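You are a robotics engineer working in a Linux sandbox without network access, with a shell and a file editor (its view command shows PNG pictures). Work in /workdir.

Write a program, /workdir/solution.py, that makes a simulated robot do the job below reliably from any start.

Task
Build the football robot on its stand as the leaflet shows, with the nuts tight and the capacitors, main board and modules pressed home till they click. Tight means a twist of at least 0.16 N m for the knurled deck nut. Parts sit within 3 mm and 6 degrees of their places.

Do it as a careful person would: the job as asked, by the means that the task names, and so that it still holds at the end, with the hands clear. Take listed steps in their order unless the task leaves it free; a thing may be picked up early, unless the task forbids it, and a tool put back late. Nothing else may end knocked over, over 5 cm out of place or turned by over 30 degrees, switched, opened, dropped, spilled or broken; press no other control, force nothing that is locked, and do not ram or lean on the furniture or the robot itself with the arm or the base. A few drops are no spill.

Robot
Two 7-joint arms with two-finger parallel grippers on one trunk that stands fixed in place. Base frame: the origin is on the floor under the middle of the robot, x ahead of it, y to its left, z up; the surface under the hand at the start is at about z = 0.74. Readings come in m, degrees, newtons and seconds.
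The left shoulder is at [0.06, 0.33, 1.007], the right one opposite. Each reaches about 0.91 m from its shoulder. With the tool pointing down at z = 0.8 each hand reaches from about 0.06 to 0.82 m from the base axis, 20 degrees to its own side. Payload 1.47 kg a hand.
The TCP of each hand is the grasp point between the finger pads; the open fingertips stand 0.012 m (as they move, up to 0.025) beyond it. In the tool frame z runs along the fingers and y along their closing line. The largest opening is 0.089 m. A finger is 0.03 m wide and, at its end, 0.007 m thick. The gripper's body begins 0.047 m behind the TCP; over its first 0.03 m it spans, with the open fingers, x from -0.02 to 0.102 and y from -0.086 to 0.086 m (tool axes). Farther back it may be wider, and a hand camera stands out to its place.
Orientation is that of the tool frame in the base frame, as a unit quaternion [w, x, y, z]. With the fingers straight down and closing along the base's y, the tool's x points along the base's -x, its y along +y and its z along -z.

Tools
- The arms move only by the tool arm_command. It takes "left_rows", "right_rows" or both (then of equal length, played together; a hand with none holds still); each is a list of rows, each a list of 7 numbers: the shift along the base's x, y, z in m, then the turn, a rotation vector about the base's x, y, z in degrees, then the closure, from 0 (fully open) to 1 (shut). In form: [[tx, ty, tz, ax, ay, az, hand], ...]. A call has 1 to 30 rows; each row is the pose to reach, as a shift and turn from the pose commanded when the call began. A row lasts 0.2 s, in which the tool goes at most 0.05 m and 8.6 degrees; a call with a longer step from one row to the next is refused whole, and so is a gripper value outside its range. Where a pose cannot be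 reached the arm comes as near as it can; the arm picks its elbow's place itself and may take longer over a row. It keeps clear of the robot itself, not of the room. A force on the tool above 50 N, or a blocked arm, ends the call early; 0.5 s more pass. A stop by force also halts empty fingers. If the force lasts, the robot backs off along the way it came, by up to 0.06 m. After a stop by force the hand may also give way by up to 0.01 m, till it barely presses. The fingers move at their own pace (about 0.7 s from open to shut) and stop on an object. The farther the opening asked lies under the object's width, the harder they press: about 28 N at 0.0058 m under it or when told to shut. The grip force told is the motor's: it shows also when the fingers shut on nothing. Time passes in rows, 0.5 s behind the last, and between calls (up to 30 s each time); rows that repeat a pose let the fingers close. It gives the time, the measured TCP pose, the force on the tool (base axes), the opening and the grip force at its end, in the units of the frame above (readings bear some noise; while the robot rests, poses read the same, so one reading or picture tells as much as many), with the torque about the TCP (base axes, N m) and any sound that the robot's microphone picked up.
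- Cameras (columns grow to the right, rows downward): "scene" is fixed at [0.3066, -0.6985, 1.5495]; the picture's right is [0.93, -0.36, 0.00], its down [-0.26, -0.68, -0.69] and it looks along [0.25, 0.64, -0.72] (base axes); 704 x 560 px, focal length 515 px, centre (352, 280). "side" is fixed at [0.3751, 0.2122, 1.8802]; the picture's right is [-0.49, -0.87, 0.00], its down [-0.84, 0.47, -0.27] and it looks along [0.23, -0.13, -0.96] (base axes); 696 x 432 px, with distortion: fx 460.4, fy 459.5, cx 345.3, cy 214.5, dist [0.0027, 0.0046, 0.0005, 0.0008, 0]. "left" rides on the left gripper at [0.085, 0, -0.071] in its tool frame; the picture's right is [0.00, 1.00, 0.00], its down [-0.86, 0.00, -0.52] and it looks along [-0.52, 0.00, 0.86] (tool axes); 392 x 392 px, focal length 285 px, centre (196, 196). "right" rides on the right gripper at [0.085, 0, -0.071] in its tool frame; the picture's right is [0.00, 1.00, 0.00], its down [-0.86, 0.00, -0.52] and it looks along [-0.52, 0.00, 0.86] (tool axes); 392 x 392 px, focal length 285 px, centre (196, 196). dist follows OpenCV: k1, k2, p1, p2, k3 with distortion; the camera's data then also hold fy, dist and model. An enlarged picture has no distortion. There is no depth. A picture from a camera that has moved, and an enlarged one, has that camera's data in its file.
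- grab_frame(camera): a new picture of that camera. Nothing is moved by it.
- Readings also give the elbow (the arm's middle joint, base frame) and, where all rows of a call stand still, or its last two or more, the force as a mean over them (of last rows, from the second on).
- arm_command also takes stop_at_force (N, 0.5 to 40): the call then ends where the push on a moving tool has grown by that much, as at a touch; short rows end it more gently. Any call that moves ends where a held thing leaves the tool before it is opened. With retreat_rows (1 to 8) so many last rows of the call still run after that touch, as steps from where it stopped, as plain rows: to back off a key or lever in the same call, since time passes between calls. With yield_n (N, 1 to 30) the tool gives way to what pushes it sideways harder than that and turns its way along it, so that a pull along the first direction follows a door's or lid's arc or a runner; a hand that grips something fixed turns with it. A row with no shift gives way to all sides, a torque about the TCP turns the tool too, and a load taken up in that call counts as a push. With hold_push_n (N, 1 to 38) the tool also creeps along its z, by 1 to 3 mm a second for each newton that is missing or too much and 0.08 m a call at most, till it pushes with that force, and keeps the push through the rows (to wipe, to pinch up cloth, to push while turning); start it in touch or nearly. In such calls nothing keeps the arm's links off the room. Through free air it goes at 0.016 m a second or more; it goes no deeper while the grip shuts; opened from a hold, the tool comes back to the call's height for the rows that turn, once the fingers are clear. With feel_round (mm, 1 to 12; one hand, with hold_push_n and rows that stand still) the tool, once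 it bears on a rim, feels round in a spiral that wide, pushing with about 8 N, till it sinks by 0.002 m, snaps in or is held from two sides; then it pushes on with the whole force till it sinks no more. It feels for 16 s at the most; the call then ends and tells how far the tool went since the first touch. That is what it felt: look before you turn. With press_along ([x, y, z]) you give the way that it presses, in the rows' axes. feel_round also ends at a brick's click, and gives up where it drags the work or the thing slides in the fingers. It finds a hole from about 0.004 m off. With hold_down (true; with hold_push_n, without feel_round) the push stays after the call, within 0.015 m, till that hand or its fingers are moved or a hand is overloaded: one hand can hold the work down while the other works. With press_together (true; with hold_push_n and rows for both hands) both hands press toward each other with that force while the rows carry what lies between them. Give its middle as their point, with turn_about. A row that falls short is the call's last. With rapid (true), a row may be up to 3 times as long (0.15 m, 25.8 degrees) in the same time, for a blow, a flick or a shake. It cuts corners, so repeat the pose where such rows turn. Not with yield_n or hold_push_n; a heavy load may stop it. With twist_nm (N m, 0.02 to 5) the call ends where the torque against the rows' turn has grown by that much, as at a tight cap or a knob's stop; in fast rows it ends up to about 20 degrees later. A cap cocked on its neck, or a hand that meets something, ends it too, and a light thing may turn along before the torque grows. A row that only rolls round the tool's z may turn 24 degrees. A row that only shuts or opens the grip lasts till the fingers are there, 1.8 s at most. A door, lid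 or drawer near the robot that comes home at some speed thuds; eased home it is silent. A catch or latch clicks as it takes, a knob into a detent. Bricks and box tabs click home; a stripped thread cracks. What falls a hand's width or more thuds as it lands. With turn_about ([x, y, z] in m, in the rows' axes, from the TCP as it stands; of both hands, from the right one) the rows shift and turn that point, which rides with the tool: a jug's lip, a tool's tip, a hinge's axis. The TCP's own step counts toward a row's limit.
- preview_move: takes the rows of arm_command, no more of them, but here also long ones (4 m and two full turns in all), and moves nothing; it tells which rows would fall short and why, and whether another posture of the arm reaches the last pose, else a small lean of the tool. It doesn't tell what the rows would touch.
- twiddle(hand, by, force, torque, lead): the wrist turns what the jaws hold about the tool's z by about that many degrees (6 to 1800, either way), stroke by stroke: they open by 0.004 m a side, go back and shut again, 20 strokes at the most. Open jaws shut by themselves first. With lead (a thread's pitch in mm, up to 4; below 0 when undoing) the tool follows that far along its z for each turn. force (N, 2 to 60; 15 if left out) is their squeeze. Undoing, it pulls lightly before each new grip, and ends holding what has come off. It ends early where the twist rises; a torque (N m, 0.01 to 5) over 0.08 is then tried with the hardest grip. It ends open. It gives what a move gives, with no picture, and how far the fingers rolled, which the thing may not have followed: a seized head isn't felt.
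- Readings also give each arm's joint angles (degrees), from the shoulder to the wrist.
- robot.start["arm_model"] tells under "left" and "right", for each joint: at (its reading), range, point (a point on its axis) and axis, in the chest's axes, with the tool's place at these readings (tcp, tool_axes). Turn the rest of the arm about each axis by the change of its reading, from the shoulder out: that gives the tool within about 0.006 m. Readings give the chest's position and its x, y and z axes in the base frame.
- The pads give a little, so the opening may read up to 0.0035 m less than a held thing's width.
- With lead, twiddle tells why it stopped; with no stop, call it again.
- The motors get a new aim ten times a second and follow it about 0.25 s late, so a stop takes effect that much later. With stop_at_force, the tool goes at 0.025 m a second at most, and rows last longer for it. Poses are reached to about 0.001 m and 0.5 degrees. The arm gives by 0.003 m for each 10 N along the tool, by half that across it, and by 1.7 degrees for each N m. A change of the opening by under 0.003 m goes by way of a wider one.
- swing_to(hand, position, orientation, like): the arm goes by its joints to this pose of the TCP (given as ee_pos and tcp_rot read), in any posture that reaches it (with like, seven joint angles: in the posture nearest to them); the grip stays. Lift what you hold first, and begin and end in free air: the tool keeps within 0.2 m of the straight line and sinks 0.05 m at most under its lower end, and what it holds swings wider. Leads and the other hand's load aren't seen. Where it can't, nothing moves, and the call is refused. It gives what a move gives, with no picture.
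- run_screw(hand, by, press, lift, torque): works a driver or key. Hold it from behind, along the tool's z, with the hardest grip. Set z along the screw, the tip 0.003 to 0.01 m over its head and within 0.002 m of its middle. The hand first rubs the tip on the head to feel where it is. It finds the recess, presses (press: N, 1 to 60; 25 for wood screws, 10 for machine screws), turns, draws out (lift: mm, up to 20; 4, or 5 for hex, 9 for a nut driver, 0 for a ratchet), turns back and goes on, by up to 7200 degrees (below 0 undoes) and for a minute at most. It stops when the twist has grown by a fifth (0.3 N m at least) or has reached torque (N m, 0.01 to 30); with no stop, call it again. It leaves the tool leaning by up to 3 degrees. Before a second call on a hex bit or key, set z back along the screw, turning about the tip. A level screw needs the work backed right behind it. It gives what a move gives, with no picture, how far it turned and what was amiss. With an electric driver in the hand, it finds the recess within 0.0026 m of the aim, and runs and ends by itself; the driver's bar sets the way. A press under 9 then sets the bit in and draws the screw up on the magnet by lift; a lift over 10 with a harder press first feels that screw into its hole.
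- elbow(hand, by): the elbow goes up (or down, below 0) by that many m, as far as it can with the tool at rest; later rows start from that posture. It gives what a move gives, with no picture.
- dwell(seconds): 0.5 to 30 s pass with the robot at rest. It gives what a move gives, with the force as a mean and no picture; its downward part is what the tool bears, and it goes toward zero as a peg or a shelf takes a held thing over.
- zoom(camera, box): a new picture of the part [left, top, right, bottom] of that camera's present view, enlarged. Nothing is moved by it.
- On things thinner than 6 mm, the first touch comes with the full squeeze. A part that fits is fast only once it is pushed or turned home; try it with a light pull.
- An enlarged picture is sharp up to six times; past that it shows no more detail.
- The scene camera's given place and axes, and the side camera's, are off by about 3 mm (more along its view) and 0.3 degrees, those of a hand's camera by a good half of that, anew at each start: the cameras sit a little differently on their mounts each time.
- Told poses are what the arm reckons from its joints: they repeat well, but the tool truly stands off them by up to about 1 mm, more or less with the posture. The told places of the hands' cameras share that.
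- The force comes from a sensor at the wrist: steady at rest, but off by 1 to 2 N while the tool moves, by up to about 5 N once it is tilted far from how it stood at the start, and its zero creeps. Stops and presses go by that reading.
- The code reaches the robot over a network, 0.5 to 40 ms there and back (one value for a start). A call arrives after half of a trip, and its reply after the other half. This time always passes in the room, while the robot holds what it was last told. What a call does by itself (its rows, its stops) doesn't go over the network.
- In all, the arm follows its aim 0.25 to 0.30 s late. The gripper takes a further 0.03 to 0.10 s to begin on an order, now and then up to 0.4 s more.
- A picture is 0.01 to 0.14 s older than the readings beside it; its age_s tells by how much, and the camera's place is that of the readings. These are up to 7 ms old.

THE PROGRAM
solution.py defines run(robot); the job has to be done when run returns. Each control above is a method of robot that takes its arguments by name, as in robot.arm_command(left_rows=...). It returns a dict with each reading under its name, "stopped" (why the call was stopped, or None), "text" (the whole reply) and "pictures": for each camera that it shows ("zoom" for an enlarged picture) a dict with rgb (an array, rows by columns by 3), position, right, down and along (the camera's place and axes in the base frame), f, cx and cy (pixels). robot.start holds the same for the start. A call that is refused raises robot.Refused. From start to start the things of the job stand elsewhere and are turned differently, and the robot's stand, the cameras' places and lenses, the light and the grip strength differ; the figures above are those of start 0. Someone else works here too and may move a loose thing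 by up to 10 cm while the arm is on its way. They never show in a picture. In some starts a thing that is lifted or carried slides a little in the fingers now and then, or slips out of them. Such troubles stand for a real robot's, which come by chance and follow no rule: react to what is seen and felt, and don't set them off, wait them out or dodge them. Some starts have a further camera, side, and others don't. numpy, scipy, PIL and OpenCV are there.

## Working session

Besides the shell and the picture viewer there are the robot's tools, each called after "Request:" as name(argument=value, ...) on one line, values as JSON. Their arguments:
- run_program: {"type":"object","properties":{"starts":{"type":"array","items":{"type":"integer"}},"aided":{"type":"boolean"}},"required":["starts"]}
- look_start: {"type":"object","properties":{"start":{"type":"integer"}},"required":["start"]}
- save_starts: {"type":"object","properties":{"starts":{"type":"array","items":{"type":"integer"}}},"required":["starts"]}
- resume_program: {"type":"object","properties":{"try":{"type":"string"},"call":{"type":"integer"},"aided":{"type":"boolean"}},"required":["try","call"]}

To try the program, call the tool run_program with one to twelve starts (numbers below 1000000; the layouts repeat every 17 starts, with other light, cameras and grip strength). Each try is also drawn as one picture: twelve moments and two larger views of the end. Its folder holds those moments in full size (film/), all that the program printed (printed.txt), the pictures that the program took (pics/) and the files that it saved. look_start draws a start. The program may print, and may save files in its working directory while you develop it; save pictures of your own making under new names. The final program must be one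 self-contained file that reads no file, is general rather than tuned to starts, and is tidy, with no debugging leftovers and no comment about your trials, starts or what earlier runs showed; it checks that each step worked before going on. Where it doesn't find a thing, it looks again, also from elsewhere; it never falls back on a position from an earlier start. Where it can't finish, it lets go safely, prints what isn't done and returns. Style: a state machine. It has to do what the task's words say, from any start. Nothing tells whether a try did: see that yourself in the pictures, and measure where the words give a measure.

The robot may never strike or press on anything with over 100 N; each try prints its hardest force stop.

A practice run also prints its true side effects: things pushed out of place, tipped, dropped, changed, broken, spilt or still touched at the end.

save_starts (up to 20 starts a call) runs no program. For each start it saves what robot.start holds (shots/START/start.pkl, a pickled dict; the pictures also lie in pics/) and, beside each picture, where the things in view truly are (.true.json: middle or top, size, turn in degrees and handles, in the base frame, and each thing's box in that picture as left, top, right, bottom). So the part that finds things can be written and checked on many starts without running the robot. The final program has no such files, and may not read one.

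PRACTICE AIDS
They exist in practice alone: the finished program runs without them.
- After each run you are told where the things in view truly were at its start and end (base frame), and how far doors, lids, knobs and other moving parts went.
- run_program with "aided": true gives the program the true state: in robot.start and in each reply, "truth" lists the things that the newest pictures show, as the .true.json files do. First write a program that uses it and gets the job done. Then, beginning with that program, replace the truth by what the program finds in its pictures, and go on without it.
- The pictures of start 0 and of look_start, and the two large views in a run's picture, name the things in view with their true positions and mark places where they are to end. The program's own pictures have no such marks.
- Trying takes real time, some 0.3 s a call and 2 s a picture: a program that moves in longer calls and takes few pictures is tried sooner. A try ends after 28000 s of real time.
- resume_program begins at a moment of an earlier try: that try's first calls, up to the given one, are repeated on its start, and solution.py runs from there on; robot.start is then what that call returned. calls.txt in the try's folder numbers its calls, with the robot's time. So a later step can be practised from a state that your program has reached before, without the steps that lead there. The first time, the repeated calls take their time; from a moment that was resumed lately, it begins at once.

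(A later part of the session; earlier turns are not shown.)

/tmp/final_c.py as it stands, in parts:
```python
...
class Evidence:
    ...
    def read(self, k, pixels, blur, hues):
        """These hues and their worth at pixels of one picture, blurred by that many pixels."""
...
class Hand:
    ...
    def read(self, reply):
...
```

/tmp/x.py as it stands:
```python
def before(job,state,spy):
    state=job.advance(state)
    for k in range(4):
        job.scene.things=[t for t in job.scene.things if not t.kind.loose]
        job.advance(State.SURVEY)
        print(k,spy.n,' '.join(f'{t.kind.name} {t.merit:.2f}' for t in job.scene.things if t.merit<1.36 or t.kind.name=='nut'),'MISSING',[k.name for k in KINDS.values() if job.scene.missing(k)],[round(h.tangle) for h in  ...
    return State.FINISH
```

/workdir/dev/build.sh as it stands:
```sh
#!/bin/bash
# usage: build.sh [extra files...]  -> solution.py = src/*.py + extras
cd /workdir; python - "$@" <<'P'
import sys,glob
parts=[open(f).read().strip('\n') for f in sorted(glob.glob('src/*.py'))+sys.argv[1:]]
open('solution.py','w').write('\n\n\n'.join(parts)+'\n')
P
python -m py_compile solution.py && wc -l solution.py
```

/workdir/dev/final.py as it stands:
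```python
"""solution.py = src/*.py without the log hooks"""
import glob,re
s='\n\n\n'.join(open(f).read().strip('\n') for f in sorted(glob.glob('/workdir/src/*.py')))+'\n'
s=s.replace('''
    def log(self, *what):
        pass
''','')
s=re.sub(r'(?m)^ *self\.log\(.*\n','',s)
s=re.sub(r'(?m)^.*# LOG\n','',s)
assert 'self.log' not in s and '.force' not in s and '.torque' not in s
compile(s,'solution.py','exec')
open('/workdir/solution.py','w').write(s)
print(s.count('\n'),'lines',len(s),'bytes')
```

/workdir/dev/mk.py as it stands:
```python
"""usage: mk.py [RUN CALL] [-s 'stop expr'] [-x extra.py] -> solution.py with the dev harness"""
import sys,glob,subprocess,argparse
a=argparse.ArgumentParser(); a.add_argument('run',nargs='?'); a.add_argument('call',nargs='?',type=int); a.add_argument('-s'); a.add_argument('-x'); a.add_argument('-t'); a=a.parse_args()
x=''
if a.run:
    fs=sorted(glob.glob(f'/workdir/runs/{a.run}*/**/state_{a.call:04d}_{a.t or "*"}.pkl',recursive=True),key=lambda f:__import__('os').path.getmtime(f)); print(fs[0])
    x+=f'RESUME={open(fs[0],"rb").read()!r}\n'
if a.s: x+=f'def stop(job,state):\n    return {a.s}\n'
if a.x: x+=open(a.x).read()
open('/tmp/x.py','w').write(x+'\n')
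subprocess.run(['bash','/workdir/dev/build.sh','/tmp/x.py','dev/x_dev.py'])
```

```bash
cd /workdir; pgrep -af python | head -5; python dev/final.py; awk 'length>130' solution.py; cp solution.py /tmp/final_c.py; rm -rf /tmp/src_v9; cp -r src /tmp/src_v9; diff /tmp/final_b.py /tmp/final_c.py
```

```text
2155 lines 111750 bytes
310c310
<     """How much (0 to 255) each pixel looks like each of HUES, given the colour of the bare table."""
---
>     """How much (0 to 255) each pixel looks like each of HUES, given the colour of the bare table; glare passes for brass."""
320c320,322
<     glare = band(colour[..., 1], 1.16, 1.28)
---
>     pale = band(strength, 0.1, 0.22) * band(hue, 42, 50, 85, 100) * band(colour[..., 1], 0.9, 1.0)
>     bleached = band(colour[..., 2] - colour[..., 0], 0.1, 0.24) * band(colour[..., 1], 1.04, 1.12)
>     glare = np.maximum.reduce([band(colour[..., 1], 1.16, 1.28), pale, 0.75 * bleached])
1038c1040,1041
<         self.things = [thing for thing in self.things if thing.kind.loose or thing.merit > SURE or thing.kind.name == "chassis"]
---
>         doubted = [thing for name in ("leaflet", "rack", "rail") for thing in self.all(name) if thing.merit < SURE]
>         self.things = [thing for thing in self.things if thing not in doubted]
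1043a1047
>                 self.restore([thing for thing in doubted if thing.kind.name in names], least, evidence)
1798c1802
<         """Sweep the table with each hand's camera, by another path each time."""
---
>         """Sweep the table with each hand's camera, by another path each time, since bare metal glares from some places."""
1804,1805c1808,1809
<                 x, lean = ((480, 10), (570, -1))[(k + sweep) % 2]
<                 eye = shift(x, (y - 20 * (sweep % 3)) * hand.side, 1185)
---
>                 x, lean = ((480, 10), (570, -1), (385, 19))[(k % 2 + 2 * sweep) % 3]
>                 eye = shift(x, (y - 15 * (sweep % 4)) * hand.side, 1185)
1810c1814
<             if hand is self.hands[0] and not self.scene.all("leaflet"):
---
>             if hand is self.hands[0]:
```

```bash
cd /workdir; python dev/mk.py
```

```text
2260 solution.py
```

Request:
run_program(starts=[68,74,76,77,78,79,80,81])

```text
start 68: the program ran to its end; ended at 2217 s after 1043 calls; force stops 0; side effects: none; picture: runs/035_start68/film.png
truly, at the start (base frame, m): drive unit middle [0.79, 0.404, 0.759], turned 60.0 degrees; drive unit middle [0.433, 0.415, 0.759], turned 88.0 degrees; drive unit middle [0.508, 0.041, 0.768], turned 179.0 degrees; drive unit middle [0.411, 0.253, 0.759], turned 127.0 degrees; kicker solenoid middle [0.459, -0.076, 0.754], turned -147.0 degrees; dribbler head middle [0.546, -0.32, 0.767], turned 32.0 degrees; spacer sleeve middle [0.759, -0.188, 0.778], turned -88.0 degrees; spacer sleeve middle [0.76, -0.242, 0.778], turned -88.0 degrees; spacer sleeve middle [0.762, -0.297, 0.778], turned -88.0 degrees; deck plate middle [0.654, 0.169, 0.747], turned -101.0 degrees; battery pack middle [0.671, -0.446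, 0.795], turned -90.0 degrees; kicker capacitor middle [0.486, -0.452, 0.765], turned -101.0 degrees; kicker capacitor middle [0.648, -0.176, 0.765], turned -56.0 degrees; knurled deck nut middle [0.598, -0.424, 0.747], turned 134.0 degrees; knurled deck nut middle [0.593, -0.196, 0.747], turned 66.0 degrees; knurled deck nut middle [0.495, -0.148, 0.747], turned -116.0 degrees
truly, at the end (base frame, m): drive unit middle [0.6, 0.007, 0.792], turned 121.0 degrees; drive unit middle [0.601, -0.107, 0.792], turned -121.0 degrees; drive unit middle [0.683, -0.096, 0.792], turned -44.0 degrees; drive unit middle [0.682, -0.004, 0.792], turned 44.0 degrees; kicker solenoid middle [0.606, -0.05, 0.782], turned -90.0 degrees; dribbler head middle [0.574, -0.05, 0.795], turned 90.0 degrees; spacer sleeve middle [0.66, -0.05, 0.797], turned -72.0 degrees; spacer sleeve middle [0.645, -0.126, 0.797], turned -75.0 degrees; spacer sleeve middle [0.645, 0.026, 0.797], turned -57.0 degrees; deck plate middle [0.643, -0.05, 0.833], turned -90.0 degrees; battery pack middle [0.703, -0.05, 0.823], turned -90.0 degrees; kicker capacitor middle [0.636, -0.016, 0.793], turned -97.0 degrees; kicker capacitor middle [0.636, -0.084, 0.793], turned -18.0 degrees; knurled deck nut middle [0.644, 0.026, 0.836], turned -165.0 degrees; knurled deck nut middle [0.659, -0.05, 0.836], turned 2.0 degrees; knurled deck nut middle [0.644, -0.126, 0.836], turned -173.0 degrees
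pick: the nut has slipped out
pick: the fingers closed to 0 mm on the nut
align: stopped in row 13 (left hand): the held thing left the tool; the commanded pose is now the measured one
pick: the board has slipped out
pick: the battery has slipped out
calls 1043 real 2931 {'arm_command': 2133, 'grab_frame': 3, 'zoom': 214, 'elbow': 7} cpu 268 left 0

start 74: the program ran to its end; ended at 2239 s after 1019 calls; force stops 0; side effects: none; picture: runs/035_start74/film.png
truly, at the start (base frame, m): drive unit middle [0.449, 0.668, 0.759], turned 109.0 degrees; drive unit middle [0.334, 0.464, 0.759], turned 100.0 degrees; drive unit middle [0.354, 0.177, 0.759], turned 127.0 degrees; drive unit middle [0.304, 0.22, 0.759], turned -113.0 degrees; kicker solenoid middle [0.454, -0.154, 0.754], turned -78.0 degrees; dribbler head middle [0.475, -0.237, 0.767], turned 127.0 degrees; spacer sleeve middle [0.613, -0.126, 0.778], turned -89.0 degrees; spacer sleeve middle [0.614, -0.181, 0.778], turned -89.0 degrees; spacer sleeve middle [0.615, -0.236, 0.778], turned -89.0 degrees; deck plate middle [0.591, 0.306, 0.747], turned -67.0 degrees; battery pack middle [0.782, -0.196, 0.795], turned -176.0 degrees; kicker capacitor middle [0.411, -0.262, 0.765], turned -166.0 degrees; kicker capacitor middle [0.346, -0.099, 0.765], turned 91.0 degrees; knurled deck nut middle [0.632, -0.425, 0.747], turned 87.0 degrees; knurled deck nut middle [0.42, -0.317, 0.747], turned 51.0 degrees; knurled deck nut middle [0.688, -0.318, 0.747], turned 66.0 degrees
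truly, at the end (base frame, m): drive unit middle [0.502, 0.107, 0.792], turned 120.0 degrees; drive unit middle [0.5, -0.007, 0.792], turned -122.0 degrees; drive unit middle [0.582, 0.003, 0.792], turned -45.0 degrees; drive unit middle [0.584, 0.095, 0.792], turned 43.0 degrees; kicker solenoid middle [0.508, 0.051, 0.782], turned -91.0 degrees; dribbler head middle [0.475, 0.051, 0.795], turned -91.0 degrees; spacer sleeve middle [0.56, 0.049, 0.797], turned -146.0 degrees; spacer sleeve middle [0.543, -0.026, 0.797], turned -165.0 degrees; spacer sleeve middle [0.547, 0.126, 0.797], turned -52.0 degrees; deck plate middle [0.543, 0.05, 0.833], turned -91.0 degrees; battery pack middle [0.603, 0.049, 0.823], turned -91.0 degrees; kicker capacitor middle [0.538, 0.084, 0.793], turned 6.0 degrees; kicker capacitor middle [0.536, 0.016, 0.793], turned -101.0 degrees; knurled deck nut middle [0.546, 0.126, 0.836], turned -44.0 degrees; knurled deck nut middle [0.543, -0.026, 0.836], turned 165.0 degrees; knurled deck nut middle [0.56, 0.049, 0.836], turned -91.0 degrees
align: the solenoid has slid too far to be fitted
align: the solenoid has slid too far to be fitted
align: the solenoid has slid too far to be fitted
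calls 1019 real 2967 {'arm_command': 2061, 'grab_frame': 3, 'zoom': 199, 'swing_to': 6, 'elbow': 3} cpu 351 left 0

start 76: the program ran to its end; ended at 2081 s after 999 calls; force stops 0; side effects: none; picture: runs/035_start76/film.png
truly, at the start (base frame, m): drive unit middle [0.336, 0.191, 0.759], turned 93.0 degrees; drive unit middle [0.374, 0.278, 0.765], turned 180.0 degrees; drive unit middle [0.367, 0.072, 0.759], turned 65.0 degrees; drive unit middle [0.33, -0.009, 0.759], turned 120.0 degrees; kicker solenoid middle [0.527, -0.571, 0.754], turned 69.0 degrees; dribbler head middle [0.381, -0.437, 0.767], turned -166.0 degrees; spacer sleeve middle [0.654, -0.231, 0.778], turned -88.0 degrees; spacer sleeve middle [0.656, -0.286, 0.778], turned -88.0 degrees; spacer sleeve middle [0.658, -0.341, 0.778], turned -88.0 degrees; deck plate middle [0.565, 0.188, 0.747], turned -75.0 degrees; battery pack middle [0.511, -0.273, 0.795], turned -76.0 degrees; kicker capacitor middle [0.381, -0.152, 0.765], turned -1.0 degrees; kicker capacitor middle [0.736, -0.325, 0.765], turned -124.0 degrees; knurled deck nut middle [0.651, -0.488, 0.747], turned -104.0 degrees; knurled deck nut middle [0.516, -0.19, 0.747], turned -85.0 degrees; knurled deck nut middle [0.651, -0.164, 0.747], turned 101.0 degrees
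truly, at the end (base frame, m): drive unit middle [0.503, 0.007, 0.792], turned 120.0 degrees; drive unit middle [0.585, -0.006, 0.792], turned 43.0 degrees; drive unit middle [0.582, -0.099, 0.792], turned -46.0 degrees; drive unit middle [0.5, -0.107, 0.792], turned -122.0 degrees; kicker solenoid middle [0.509, -0.05, 0.782], turned -91.0 degrees; dribbler head middle [0.476, -0.049, 0.795], turned -91.0 degrees; spacer sleeve middle [0.561, -0.052, 0.797], turned -83.0 degrees; spacer sleeve middle [0.544, -0.127, 0.797], turned -124.0 degrees; spacer sleeve middle [0.548, 0.025, 0.797], turned 178.0 degrees; deck plate middle [0.545, -0.05, 0.833], turned -91.0 degrees; battery pack middle [0.605, -0.053, 0.823], turned -91.0 degrees; kicker capacitor middle [0.537, -0.085, 0.793], turned -108.0 degrees; kicker capacitor middle [0.539, -0.017, 0.793], turned -12.0 degrees; knurled deck nut middle [0.548, 0.025, 0.836], turned -72.0 degrees; knurled deck nut middle [0.561, -0.051, 0.836], turned 61.0 degrees; knurled deck nut middle [0.544, -0.127, 0.836], turned 174.0 degrees
align: stopped in row 7 (right hand): the held thing left the tool; the commanded pose is now the measured one
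calls 999 real 2754 {'arm_command': 1932, 'grab_frame': 2, 'zoom': 200, 'elbow': 6, 'swing_to': 6} cpu 278 left 0

start 77: the program ran to its end; ended at 2470 s after 1091 calls; force stops 0; side effects: none; picture: runs/035_start77/film.png
truly, at the start (base frame, m): drive unit middle [0.619, 0.476, 0.759], turned -87.0 degrees; drive unit middle [0.431, 0.649, 0.759], turned -173.0 degrees; drive unit middle [0.423, 0.349, 0.759], turned -109.0 degrees; drive unit middle [0.472, 0.127, 0.759], turned 62.0 degrees; kicker solenoid middle [0.556, -0.096, 0.754], turned 97.0 degrees; dribbler head middle [0.583, -0.4, 0.767], turned 6.0 degrees; spacer sleeve middle [0.783, -0.074, 0.778], turned -85.0 degrees; spacer sleeve middle [0.788, -0.129, 0.778], turned -85.0 degrees; spacer sleeve middle [0.793, -0.184, 0.778], turned -85.0 degrees; deck plate middle [0.72, 0.298, 0.747], turned -84.0 degrees; battery pack middle [0.631, -0.144, 0.795], turned -25.0 degrees; kicker capacitor middle [0.486, -0.281, 0.765], turned -37.0 degrees; kicker capacitor middle [0.546, -0.186, 0.765], turned 173.0 degrees; knurled deck nut middle [0.634, -0.311, 0.747], turned 67.0 degrees; knurled deck nut middle [0.485, -0.154, 0.747], turned -178.0 degrees; knurled deck nut middle [0.69, -0.242, 0.747], turned -172.0 degrees
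truly, at the end (base frame, m): drive unit middle [0.598, 0.046, 0.792], turned -124.0 degrees; drive unit middle [0.606, 0.16, 0.792], turned 118.0 degrees; drive unit middle [0.687, 0.143, 0.792], turned 41.0 degrees; drive unit middle [0.681, 0.051, 0.792], turned -48.0 degrees; kicker solenoid middle [0.609, 0.103, 0.782], turned -93.0 degrees; dribbler head middle [0.576, 0.104, 0.795], turned 87.0 degrees; spacer sleeve middle [0.661, 0.1, 0.797], turned 123.0 degrees; spacer sleeve middle [0.642, 0.024, 0.797], turned -71.0 degrees; spacer sleeve middle [0.651, 0.176, 0.797], turned 102.0 degrees; deck plate middle [0.645, 0.101, 0.833], turned -93.0 degrees; battery pack middle [0.704, 0.097, 0.823], turned -93.0 degrees; kicker capacitor middle [0.64, 0.134, 0.793], turned 63.0 degrees; kicker capacitor middle [0.636, 0.067, 0.793], turned -179.0 degrees; knurled deck nut middle [0.65, 0.176, 0.836], turned -46.0 degrees; knurled deck nut middle [0.661, 0.099, 0.836], turned -100.0 degrees; knurled deck nut middle [0.641, 0.024, 0.836], turned 167.0 degrees
pick: the fingers closed to 0 mm on the solenoid
calls 1091 real 3248 {'arm_command': 2401, 'grab_frame': 2, 'zoom': 210, 'elbow': 14, 'swing_to': 8} cpu 296 left 0

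start 78: the program ran to its end; ended at 2004 s after 958 calls; force stops 0; side effects: none; picture: runs/035_start78/film.png
truly, at the start (base frame, m): drive unit middle [0.412, 0.349, 0.759], turned -14.0 degrees; drive unit middle [0.603, 0.519, 0.759], turned 88.0 degrees; drive unit middle [0.449, 0.238, 0.776], turned 177.0 degrees; drive unit middle [0.418, -0.087, 0.759], turned -24.0 degrees; kicker solenoid middle [0.475, -0.216, 0.754], turned -109.0 degrees; dribbler head middle [0.473, -0.527, 0.767], turned -110.0 degrees; spacer sleeve middle [0.712, -0.254, 0.778], turned -91.0 degrees; spacer sleeve middle [0.71, -0.309, 0.778], turned -91.0 degrees; spacer sleeve middle [0.709, -0.364, 0.778], turned -91.0 degrees; deck plate middle [0.616, 0.17, 0.747], turned -87.0 degrees; battery pack middle [0.635, -0.449, 0.795], turned 123.0 degrees; kicker capacitor middle [0.59, -0.398, 0.765], turned 53.0 degrees; kicker capacitor middle [0.466, -0.093, 0.751], turned 4.0 degrees; knurled deck nut middle [0.504, -0.362, 0.747], turned -63.0 degrees; knurled deck nut middle [0.456, -0.137, 0.747], turned 48.0 degrees; knurled deck nut middle [0.744, -0.177, 0.747], turned -44.0 degrees
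truly, at the end (base frame, m): drive unit middle [0.551, -0.108, 0.792], turned -121.0 degrees; drive unit middle [0.551, 0.006, 0.792], turned 120.0 degrees; drive unit middle [0.633, -0.097, 0.792], turned -44.0 degrees; drive unit middle [0.632, -0.004, 0.792], turned 44.0 degrees; kicker solenoid middle [0.558, -0.051, 0.782], turned -90.0 degrees; dribbler head middle [0.525, -0.051, 0.795], turned -90.0 degrees; spacer sleeve middle [0.61, -0.051, 0.797], turned -108.0 degrees; spacer sleeve middle [0.595, -0.127, 0.797], turned 110.0 degrees; spacer sleeve middle [0.595, 0.025, 0.797], turned 113.0 degrees; deck plate middle [0.593, -0.051, 0.833], turned -90.0 degrees; battery pack middle [0.653, -0.052, 0.823], turned -90.0 degrees; kicker capacitor middle [0.587, -0.085, 0.793], turned 91.0 degrees; kicker capacitor middle [0.587, -0.017, 0.793], turned -115.0 degrees; knurled deck nut middle [0.595, 0.025, 0.836], turned -132.0 degrees; knurled deck nut middle [0.61, -0.051, 0.836], turned -24.0 degrees; knurled deck nut middle [0.595, -0.127, 0.836], turned -114.0 degrees
calls 958 real 2843 {'arm_command': 1975, 'grab_frame': 3, 'zoom': 191, 'swing_to': 6, 'elbow': 7} cpu 308 left 0

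start 79: the program ran to its end; ended at 2149 s after 1005 calls; force stops 0; side effects: none; picture: runs/035_start79/film.png
truly, at the start (base frame, m): drive unit middle [0.363, 0.466, 0.759], turned -165.0 degrees; drive unit middle [0.383, 0.156, 0.767], turned -180.0 degrees; drive unit middle [0.656, 0.429, 0.759], turned -3.0 degrees; drive unit middle [0.407, -0.185, 0.759], turned 134.0 degrees; kicker solenoid middle [0.555, -0.188, 0.754], turned 55.0 degrees; dribbler head middle [0.446, -0.409, 0.767], turned 104.0 degrees; spacer sleeve middle [0.64, -0.23, 0.778], turned -90.0 degrees; spacer sleeve middle [0.64, -0.285, 0.778], turned -90.0 degrees; spacer sleeve middle [0.64, -0.34, 0.778], turned -90.0 degrees; deck plate middle [0.601, 0.176, 0.747], turned 22.0 degrees; battery pack middle [0.788, -0.245, 0.795], turned -62.0 degrees; kicker capacitor middle [0.37, -0.159, 0.765], turned -56.0 degrees; kicker capacitor middle [0.446, -0.337, 0.765], turned -15.0 degrees; knurled deck nut middle [0.416, 0.035, 0.747], turned 153.0 degrees; knurled deck nut middle [0.757, -0.388, 0.747], turned 87.0 degrees; knurled deck nut middle [0.825, -0.465, 0.747], turned -28.0 degrees
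truly, at the end (base frame, m): drive unit middle [0.503, 0.007, 0.792], turned 120.0 degrees; drive unit middle [0.583, -0.098, 0.792], turned -45.0 degrees; drive unit middle [0.5, -0.107, 0.792], turned -123.0 degrees; drive unit middle [0.585, -0.006, 0.792], turned 43.0 degrees; kicker solenoid middle [0.508, -0.05, 0.782], turned -91.0 degrees; dribbler head middle [0.475, -0.049, 0.795], turned -91.0 degrees; spacer sleeve middle [0.56, -0.051, 0.797], turned -113.0 degrees; spacer sleeve middle [0.543, -0.127, 0.797], turned -74.0 degrees; spacer sleeve middle [0.547, 0.024, 0.797], turned -145.0 degrees; deck plate middle [0.543, -0.05, 0.833], turned -91.0 degrees; battery pack middle [0.604, -0.053, 0.823], turned -91.0 degrees; kicker capacitor middle [0.537, -0.085, 0.793], turned -66.0 degrees; kicker capacitor middle [0.538, -0.017, 0.793], turned -75.0 degrees; knurled deck nut middle [0.56, -0.051, 0.836], turned -156.0 degrees; knurled deck nut middle [0.544, -0.127, 0.836], turned -3.0 degrees; knurled deck nut middle [0.547, 0.025, 0.836], turned -92.0 degrees
calls 1005 real 3043 {'arm_command': 2136, 'grab_frame': 3, 'zoom': 208, 'elbow': 29, 'swing_to': 2} cpu 306 left 0

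start 80: the program ran to its end; ended at 2171 s after 1033 calls; force stops 0; side effects: none; picture: runs/035_start80/film.png
truly, at the start (base frame, m): drive unit middle [0.479, 0.343, 0.759], turned -177.0 degrees; drive unit middle [0.42, 0.513, 0.759], turned 157.0 degrees; drive unit middle [0.366, 0.158, 0.759], turned 47.0 degrees; drive unit middle [0.407, -0.031, 0.759], turned -76.0 degrees; kicker solenoid middle [0.412, -0.272, 0.754], turned -153.0 degrees; dribbler head middle [0.406, -0.372, 0.767], turned -138.0 degrees; spacer sleeve middle [0.556, -0.268, 0.778], turned -89.0 degrees; spacer sleeve middle [0.557, -0.323, 0.778], turned -89.0 degrees; spacer sleeve middle [0.558, -0.378, 0.778], turned -89.0 degrees; deck plate middle [0.609, 0.171, 0.747], turned -1.0 degrees; battery pack middle [0.695, -0.438, 0.795], turned 99.0 degrees; kicker capacitor middle [0.51, -0.167, 0.765], turned -173.0 degrees; kicker capacitor middle [0.764, -0.249, 0.765], turned 59.0 degrees; knurled deck nut middle [0.39, -0.122, 0.747], turned 80.0 degrees; knurled deck nut middle [0.404, -0.18, 0.747], turned -118.0 degrees; knurled deck nut middle [0.602, -0.182, 0.747], turned 106.0 degrees
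truly, at the end (base frame, m): drive unit middle [0.499, -0.107, 0.792], turned -122.0 degrees; drive unit middle [0.502, 0.007, 0.792], turned 120.0 degrees; drive unit middle [0.584, -0.006, 0.792], turned 43.0 degrees; drive unit middle [0.582, -0.097, 0.792], turned -45.0 degrees; kicker solenoid middle [0.508, -0.05, 0.782], turned -91.0 degrees; dribbler head middle [0.474, -0.049, 0.795], turned -91.0 degrees; spacer sleeve middle [0.56, -0.051, 0.797], turned 125.0 degrees; spacer sleeve middle [0.543, -0.127, 0.797], turned 171.0 degrees; spacer sleeve middle [0.546, 0.025, 0.797], turned 128.0 degrees; deck plate middle [0.544, -0.052, 0.833], turned -91.0 degrees; battery pack middle [0.604, -0.053, 0.823], turned -91.0 degrees; kicker capacitor middle [0.536, -0.085, 0.793], turned 90.0 degrees; kicker capacitor middle [0.537, -0.017, 0.793], turned -7.0 degrees; knurled deck nut middle [0.543, -0.127, 0.836], turned 90.0 degrees; knurled deck nut middle [0.546, 0.025, 0.836], turned -155.0 degrees; knurled deck nut middle [0.56, -0.051, 0.836], turned 85.0 degrees
align: stopped in row 16 (right hand): the held thing left the tool; the commanded pose is now the measured one
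calls 1033 real 2857 {'arm_command': 2031, 'grab_frame': 2, 'zoom': 198, 'elbow': 6, 'swing_to': 4} cpu 294 left 0

start 81: the program ran to its end; ended at 2163 s after 985 calls; force stops 0; side effects: none; picture: runs/035_start81/film.png
truly, at the start (base frame, m): drive unit middle [0.522, 0.362, 0.76], turned -91.0 degrees; drive unit middle [0.379, 0.245, 0.759], turned 91.0 degrees; drive unit middle [0.407, 0.352, 0.776], turned -178.0 degrees; drive unit middle [0.335, 0.423, 0.759], turned 86.0 degrees; kicker solenoid middle [0.409, 0.116, 0.754], turned 25.0 degrees; dribbler head middle [0.574, -0.406, 0.767], turned -7.0 degrees; spacer sleeve middle [0.632, -0.11, 0.778], turned -92.0 degrees; spacer sleeve middle [0.631, -0.165, 0.778], turned -92.0 degrees; spacer sleeve middle [0.629, -0.22, 0.778], turned -92.0 degrees; deck plate middle [0.564, 0.272, 0.747], turned -91.0 degrees; battery pack middle [0.497, -0.157, 0.795], turned -104.0 degrees; kicker capacitor middle [0.761, -0.186, 0.765], turned 167.0 degrees; kicker capacitor middle [0.348, -0.198, 0.765], turned -120.0 degrees; knurled deck nut middle [0.403, 0.045, 0.747], turned -79.0 degrees; knurled deck nut middle [0.546, -0.215, 0.747], turned -31.0 degrees; knurled deck nut middle [0.456, -0.092, 0.747], turned 48.0 degrees
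truly, at the end (base frame, m): drive unit middle [0.501, -0.007, 0.792], turned -122.0 degrees; drive unit middle [0.584, 0.095, 0.792], turned 44.0 degrees; drive unit middle [0.583, 0.002, 0.792], turned -45.0 degrees; drive unit middle [0.502, 0.106, 0.792], turned 121.0 degrees; kicker solenoid middle [0.508, 0.05, 0.782], turned -91.0 degrees; dribbler head middle [0.475, 0.051, 0.795], turned 89.0 degrees; spacer sleeve middle [0.561, 0.048, 0.797], turned 4.0 degrees; spacer sleeve middle [0.545, -0.027, 0.797], turned -163.0 degrees; spacer sleeve middle [0.547, 0.125, 0.797], turned 109.0 degrees; deck plate middle [0.544, 0.048, 0.833], turned -91.0 degrees; battery pack middle [0.605, 0.048, 0.823], turned -91.0 degrees; kicker capacitor middle [0.538, 0.083, 0.793], turned 110.0 degrees; knurled deck nut middle [0.561, 0.049, 0.836], turned -74.0 degrees; knurled deck nut middle [0.547, 0.125, 0.836], turned 51.0 degrees; knurled deck nut middle [0.544, -0.027, 0.836], turned 174.0 degrees; main board middle [0.507, 0.049, 0.845], turned -91.0 degrees
calls 985 real 2897 {'arm_command': 2051, 'grab_frame': 3, 'zoom': 191, 'elbow': 8} cpu 304 left 0
```

```bash
cd /workdir; cp /tmp/final_c.py solution.py; python - <<'EOF'
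import cv2,glob,numpy as np
ims=[]
for r in sorted(glob.glob('/workdir/runs/035_start*')):
    f=sorted(glob.glob(r+'/p_*.jpg'))[-1]
    im=cv2.resize(cv2.imread(f),(360,360),interpolation=cv2.INTER_AREA); cv2.putText(im,r[-2:],(5,25),0,0.9,(0,0,255),2); ims.append(im)
cv2.imwrite('/tmp/m.png',np.vstack([np.hstack(ims[:4]),np.hstack(ims[4:])]))
EOF
for r in runs/035_start*; do echo "== $r snaps $(grep -c -E '! .*heard.*(snap|click)' $r/log.txt) thuds $(grep -c -E '! .*heard.*thud' $r/log.txt) other $(grep -E '! .*heard' $r/log.txt | grep -v -E 'snap|thud' | wc -l) nuts $(awk '/ stroke /{last=$3"@"int($4)} /VERIFY nut/{printf "%s ",last}' $r/log.txt)"; grep MISSING $r/log.txt | awk '{for(i=1;i<NF;i++) if($(i+1)+0>0 && $(i+1)<1.3) printf "%s %s; ",$i,$(i+1); print $NF}'; awk '/^[0-9]+ [A-Z]+ /{s=$1" "$3; if($2=="INSPECT"&&p=="INSPECT") printf "re-inspect(%s) ",s; if($2=="INSPECT"&&p=="PICK") printf "hover-miss(%s) ",s; if($2=="CHOOSE"&&p=="PLAN") printf "noplan(%s) ",s; if($2!="CHOOSE"&&$2!="PRESS"&&$2!="REVIEW"&&p=="VERIFY") printf "VERIFYFAIL(%s) ",s; p=$2} / merit /{if($(NF-2)<1.3) printf "merit %s(%s) ",$(NF-2),s} / tips /{printf "tips(%s) ",s} END{print ""}' $r/log.txt; done; grep -v -E " (over|grip|stroke) [0-9-]" runs/035_start74/log.txt | awk '/INSPECT solenoid/{f=1} /INSPECT dribbler/{f=0} f' | cut -c1-170 | awk '!/CHOOSE|INSERT|VERIFY|PRESS/'
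```

```text
== runs/035_start68 snaps 5 thuds 0 other 0 nuts 0.24@2202 0.24@2218 0.24@2224 
[]
re-inspect(739 nut) re-inspect(870 board) re-inspect(1003 battery) 
== runs/035_start74 snaps 5 thuds 0 other 0 nuts 0.24@2214 0.24@2220 0.24@2184 
drive 1.10; drive 0.98; []
re-inspect(164 drive) re-inspect(195 drive) 
== runs/035_start76 snaps 5 thuds 0 other 0 nuts 0.24@2199 0.24@2184 0.24@2225 
[]
re-inspect(384 capacitor) 
== runs/035_start77 snaps 5 thuds 0 other 0 nuts 0.24@2205 0.24@2220 0.24@2221 
[]
re-inspect(75 solenoid) hover-miss(841 nut) 
== runs/035_start78 snaps 5 thuds 0 other 0 nuts 0.24@2227 0.24@2218 0.24@2221 
nut 1.29; []

== runs/035_start79 snaps 5 thuds 0 other 0 nuts 0.24@2300 0.24@2519 0.20@2749 
nut 1.14; []

== runs/035_start80 snaps 5 thuds 0 other 0 nuts 0.24@2211 0.24@2197 0.24@2213 
nut 1.16; []
re-inspect(885 gyro) 
== runs/035_start81 snaps 5 thuds 0 other 0 nuts 0.24@2432 0.24@2218 0.24@2361 
nut 1.29; []

52 INSPECT solenoid t498 r118 tangle 25 15
    [ 454. -154.  754.] merit 1.37 borne 0.40 
61 PLAN solenoid t527 r147 tangle 32 32
    right w26 lean 1>0 tilt 1>0 open 42 final True goal [518.  50. 768.]
61 PICK solenoid t528 r147 tangle 32 32
     64 hover 0.46 
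     71 held 0.47 [-0.3   0.07 -0.87 -0.    0.26 -0.04] 0.56 [ 0.1   0.04 -1.96 -0.    0.64 -0.  ] 26.10
     71 SLID 0.55
71 ALIGN solenoid t545 r169 tangle 32 54
     73 held 0.61 [-0.87 -0.03 -0.23 -0.   -1.39 -0.01] 0.60 [-0.56 -0.03 -0.56 -0.   -1.27 -0.  ] 26.10
     73 trouble the solenoid has slid too far to be fitted
73 RECOVER solenoid t551 r173 tangle 32 37
75 ALIGN solenoid t553 r176 tangle 32 37
     77 held 0.60 [-0.06 -0.02  0.    0.01 -0.16 -0.03] 0.59 [ 1.12  0.    0.08 -0.01  1.26  0.02] 26.10
     77 trouble the solenoid has slid too far to be fitted
77 RECOVER solenoid t555 r177 tangle 32 38
79 ALIGN solenoid t558 r180 tangle 32 38
     81 held 0.59 [-0.01 -0.01  0.01  0.   -0.   -0.02] 0.59 [ 1.19  0.    0.12 -0.02  1.34  0.05] 26.10
     81 trouble the solenoid has slid too far to be fitted
81 RECOVER solenoid t560 r182 tangle 32 38
83 STAGE solenoid t563 r184 tangle 32 38
     85 held 0.50 [-0.01  0.   -0.01 -0.02  0.13  0.11] 0.50 [ 1.25 -0.03 -0.07  0.01  1.57  0.01] 26.10
     86 staged [-0.2 -0.2 -0.3] 1.94
88 INSPECT solenoid t577 r196 tangle 32 47
    [ 499. -125.  755.] merit 1.36 borne 0.43 
96 PLAN solenoid t606 r218 tangle 32 31
    left w26 lean 0>0 tilt 0>0 open 42 final True goal [518.  50. 768.]
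96 PICK solenoid t606 r218 tangle 32 31
     101 hover 0.56 
     108 held 0.55 [ 0.25  0.03  0.01  0.01 -0.5  -0.03] 0.58 [-0.13  0.11  1.73  0.02 -3.1  -0.09] 26.10
108 ALIGN solenoid t633 r251 tangle 43 29
     110 held 0.58 [ 0.07 -0.03 -0.01  0.03 -0.32 -0.01] 0.59 [ 1.28 -0.04 -0.1   0.04  1.26 -0.01] 26.10
     113 held 0.41 [-0.02 -0.03 -0.01  0.01 -0.19  0.  ] 0.44 [ 0.22 -0.05  0.99 -0.01  0.95  0.06] 26.10
     114 chassis 0.53 [-0.5   0.18  0.    0.   -0.02  0.05]
     117 down 1.92 [ 0.28 -0.31  1.92  0.17  0.   -0.11] [-0.5  0.5 -1.8] True [] [ 211.  253. 1252.]
     120 sits solenoid 0.46 [-0.6  -0.13  0.48  0.2   0.03 -0.08]
```

View /tmp/m.png

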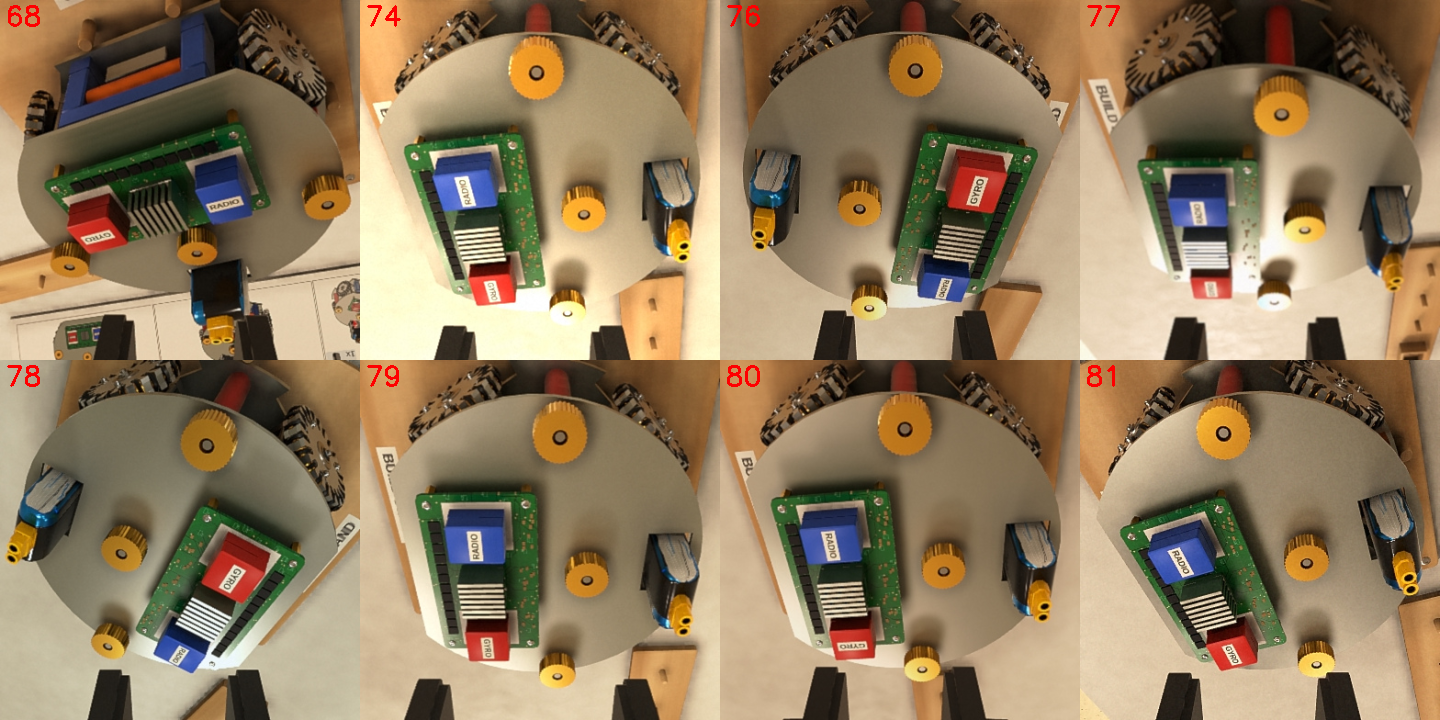

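```bash
cd /workdir; cmp solution.py /tmp/final_c.py && echo same; sed -n 1,40p solution.py; grep -n "#" solution.py | grep -v -e "-------" | cut -c1-150; grep -n -E "open\(|pickle|truth|import |print\(|sleep|dwell" solution.py | cut -c1-140; python - <<'EOF'
import ast,re,collections
s=open('/workdir/solution.py').read(); t=ast.parse(s)
words=collections.Counter(re.findall(r'\w+',s))
names=[n.name for n in ast.walk(t) if isinstance(n,(ast.FunctionDef,ast.ClassDef))]+[x.id for n in t.body if isinstance(n,ast.Assign) for g in n.targets for x in ast.walk(g) if isinstance(x,ast.Name)]
print('used once:',[n for n in names if words[n]<2])
EOF
tail -22 solution.py
```

```text
same
"""Builds the football robot on its stand, in the order of the leaflet.

The hands' cameras find the parts by fitting solid models to colours and edges. A state machine (Job) takes each part
through inspecting, planning a grip, picking, regripping if need be, aligning, inserting, pressing or screwing, and
verifying; after any setback it frees the hand and looks again.

Lengths are in mm, angles in degrees, and poses are 4 x 4 matrices in the base frame unless said otherwise.
"""

import collections
import contextlib
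import dataclasses
import enum
import functools
import itertools

import cv2
import numpy as np
from scipy import ndimage
from scipy.spatial import ConvexHull, cKDTree
from scipy.spatial.transform import Rotation

# ---------------------------------------------------------------- geometry

X, Y, Z = np.eye(3)


def unit(v):
    v = np.asarray(v, float)
    return v / np.maximum(np.linalg.norm(v, axis=-1, keepdims=True), 1e-12)


def pose(at=(0, 0, 0), rot=None):
    """A 4 x 4 pose from a place and a rotation matrix."""
    T = np.eye(4)
    T[:3, 3] = at
    if rot is not None:
        T[:3, :3] = rot
    return T

263:# Typical colour of each paint, the hue that it answers to, and those that it may give rise to under some light.
334:# Each part is modelled as it sits in the finished robot: x to the right, y to the back, z up from its foot.
839:    sides: int = 1          # how many of SIDES_UP it may rest on
840:    wobble: float = 0.0     # degrees that it may lean beyond that
841:    twins: tuple = ()       # moves about its middle that leave it looking much the same
842:    jolts: int = 0          # how often its fit is tried anew from poses round about
845:    level: float = TABLE    # the height of a fixed thing's origin
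846:    pegs: float = 0.0       # how far thin pegs may stand over its shape
875:    borne: float = 0.0      # the share of its edges that pictures bore out
876:    merit: float = 0.0      # that, and how well its colours matched
877:    seated: object = None   # the step of the leaflet that it has been fitted for
1103:STROKE, THREAD = 168.0, 1.0     # degrees that a nut is turned from one grip, and its pitch
1150:    # -- what the arm can reach
1213:    # -- moving
1300:    # -- seeing
1347:    host: str               # the part that it is fitted to
1348:    seat: np.ndarray        # in the host's frame
1349:    entry: float            # how high over its seat the part begins to engage
1350:    rise: float             # how high over its seat it is free of all the rest
1351:    ways: int = 1           # in how many turned ways it fits
1352:    finish: str = "rest"    # or "click", or "screw"
1372:    tool: np.ndarray        # the tool's pose in the part's frame
1374:    flaw: float = 0.0       # how much worse it is than a deep and square one
1375:    final: bool = False     # whether the part can be fitted from it
1447:ROUNDABOUT = 9.0    # the cost of having to put a part down once more
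1472:    opening: float          # of the fingers on their way to the part
1473:    goal: np.ndarray        # the part's pose when it is let go
1646:PATIENCE = 20       # how often a state may come up for one step
1647:TWISTS = (0.24,) * 15 + (0.2, 0.2, 0.18, 0.18, 0.17, 0.17)     # N m, stroke by stroke: a weak grip slips at the highest
1648:NUT_RUN = 6.0       # how far a nut runs down its post
1664:        self.hand = self.hands[1]           # the one that has the table to itself
1665:        self.thing = self.place = None      # the part in hand or next in turn, and where to look for it
1666:        self.way = self.held = None         # the plan for it, and its pose in the tool frame while it is held
1667:        self.fast, self.turned = False, 0   # whether it has clicked home or been screwed tight, and how far it has been turned
1706:    # -- getting about
1788:    # -- finding things
1876:    # -- handling
2061:    # -- checking
2114:    # -- setbacks and the end
10:import collections
11:import contextlib
12:import dataclasses
13:import enum
14:import functools
15:import itertools
17:import cv2
18:import numpy as np
19:from scipy import ndimage
20:from scipy.spatial import ConvexHull, cKDTree
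21:from scipy.spatial.transform import Rotation
1682:            print(f"{state.name.lower()}: {trouble}")
2087:                    print(f"verify: the {step.name} is not in its seat")
2095:            print(f"perhaps not done: {step}")
2110:            print(f"review: the {thing.kind.name} has left its seat")
2146:            print(f"not done: {step}")
used once: ['__str__', 'survey', 'inspect', 'stage', 'align', 'insert', 'recover']
            self.scene.things.remove(self.thing)
        if lowest(fingers(round(hand.opening)), hand.pose) < self.scene.level():
            with contextlib.suppress(OutOfReach):
                hand.go(hand.pose @ shift(z=-45), pace=0.4)
        if self.tries(State.RECOVER) % 3 == 0:
            self.park(0)
        self.way = None
        return State.SURVEY if not self.scene.all("chassis") else State.INSPECT if way else State.CHOOSE

    def finish(self):
        """Let go of what is still held, take the hands away, and tell what is not done."""
        for step in self.steps:
            print(f"not done: {step}")
        if self.holds():
            self.hand.feel_to(shift(z=-200) @ self.hand.pose, force=4)
            self.let_go(10)
        self.park()
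        return State.DONE


def run(robot):
    Job(robot).run()
```

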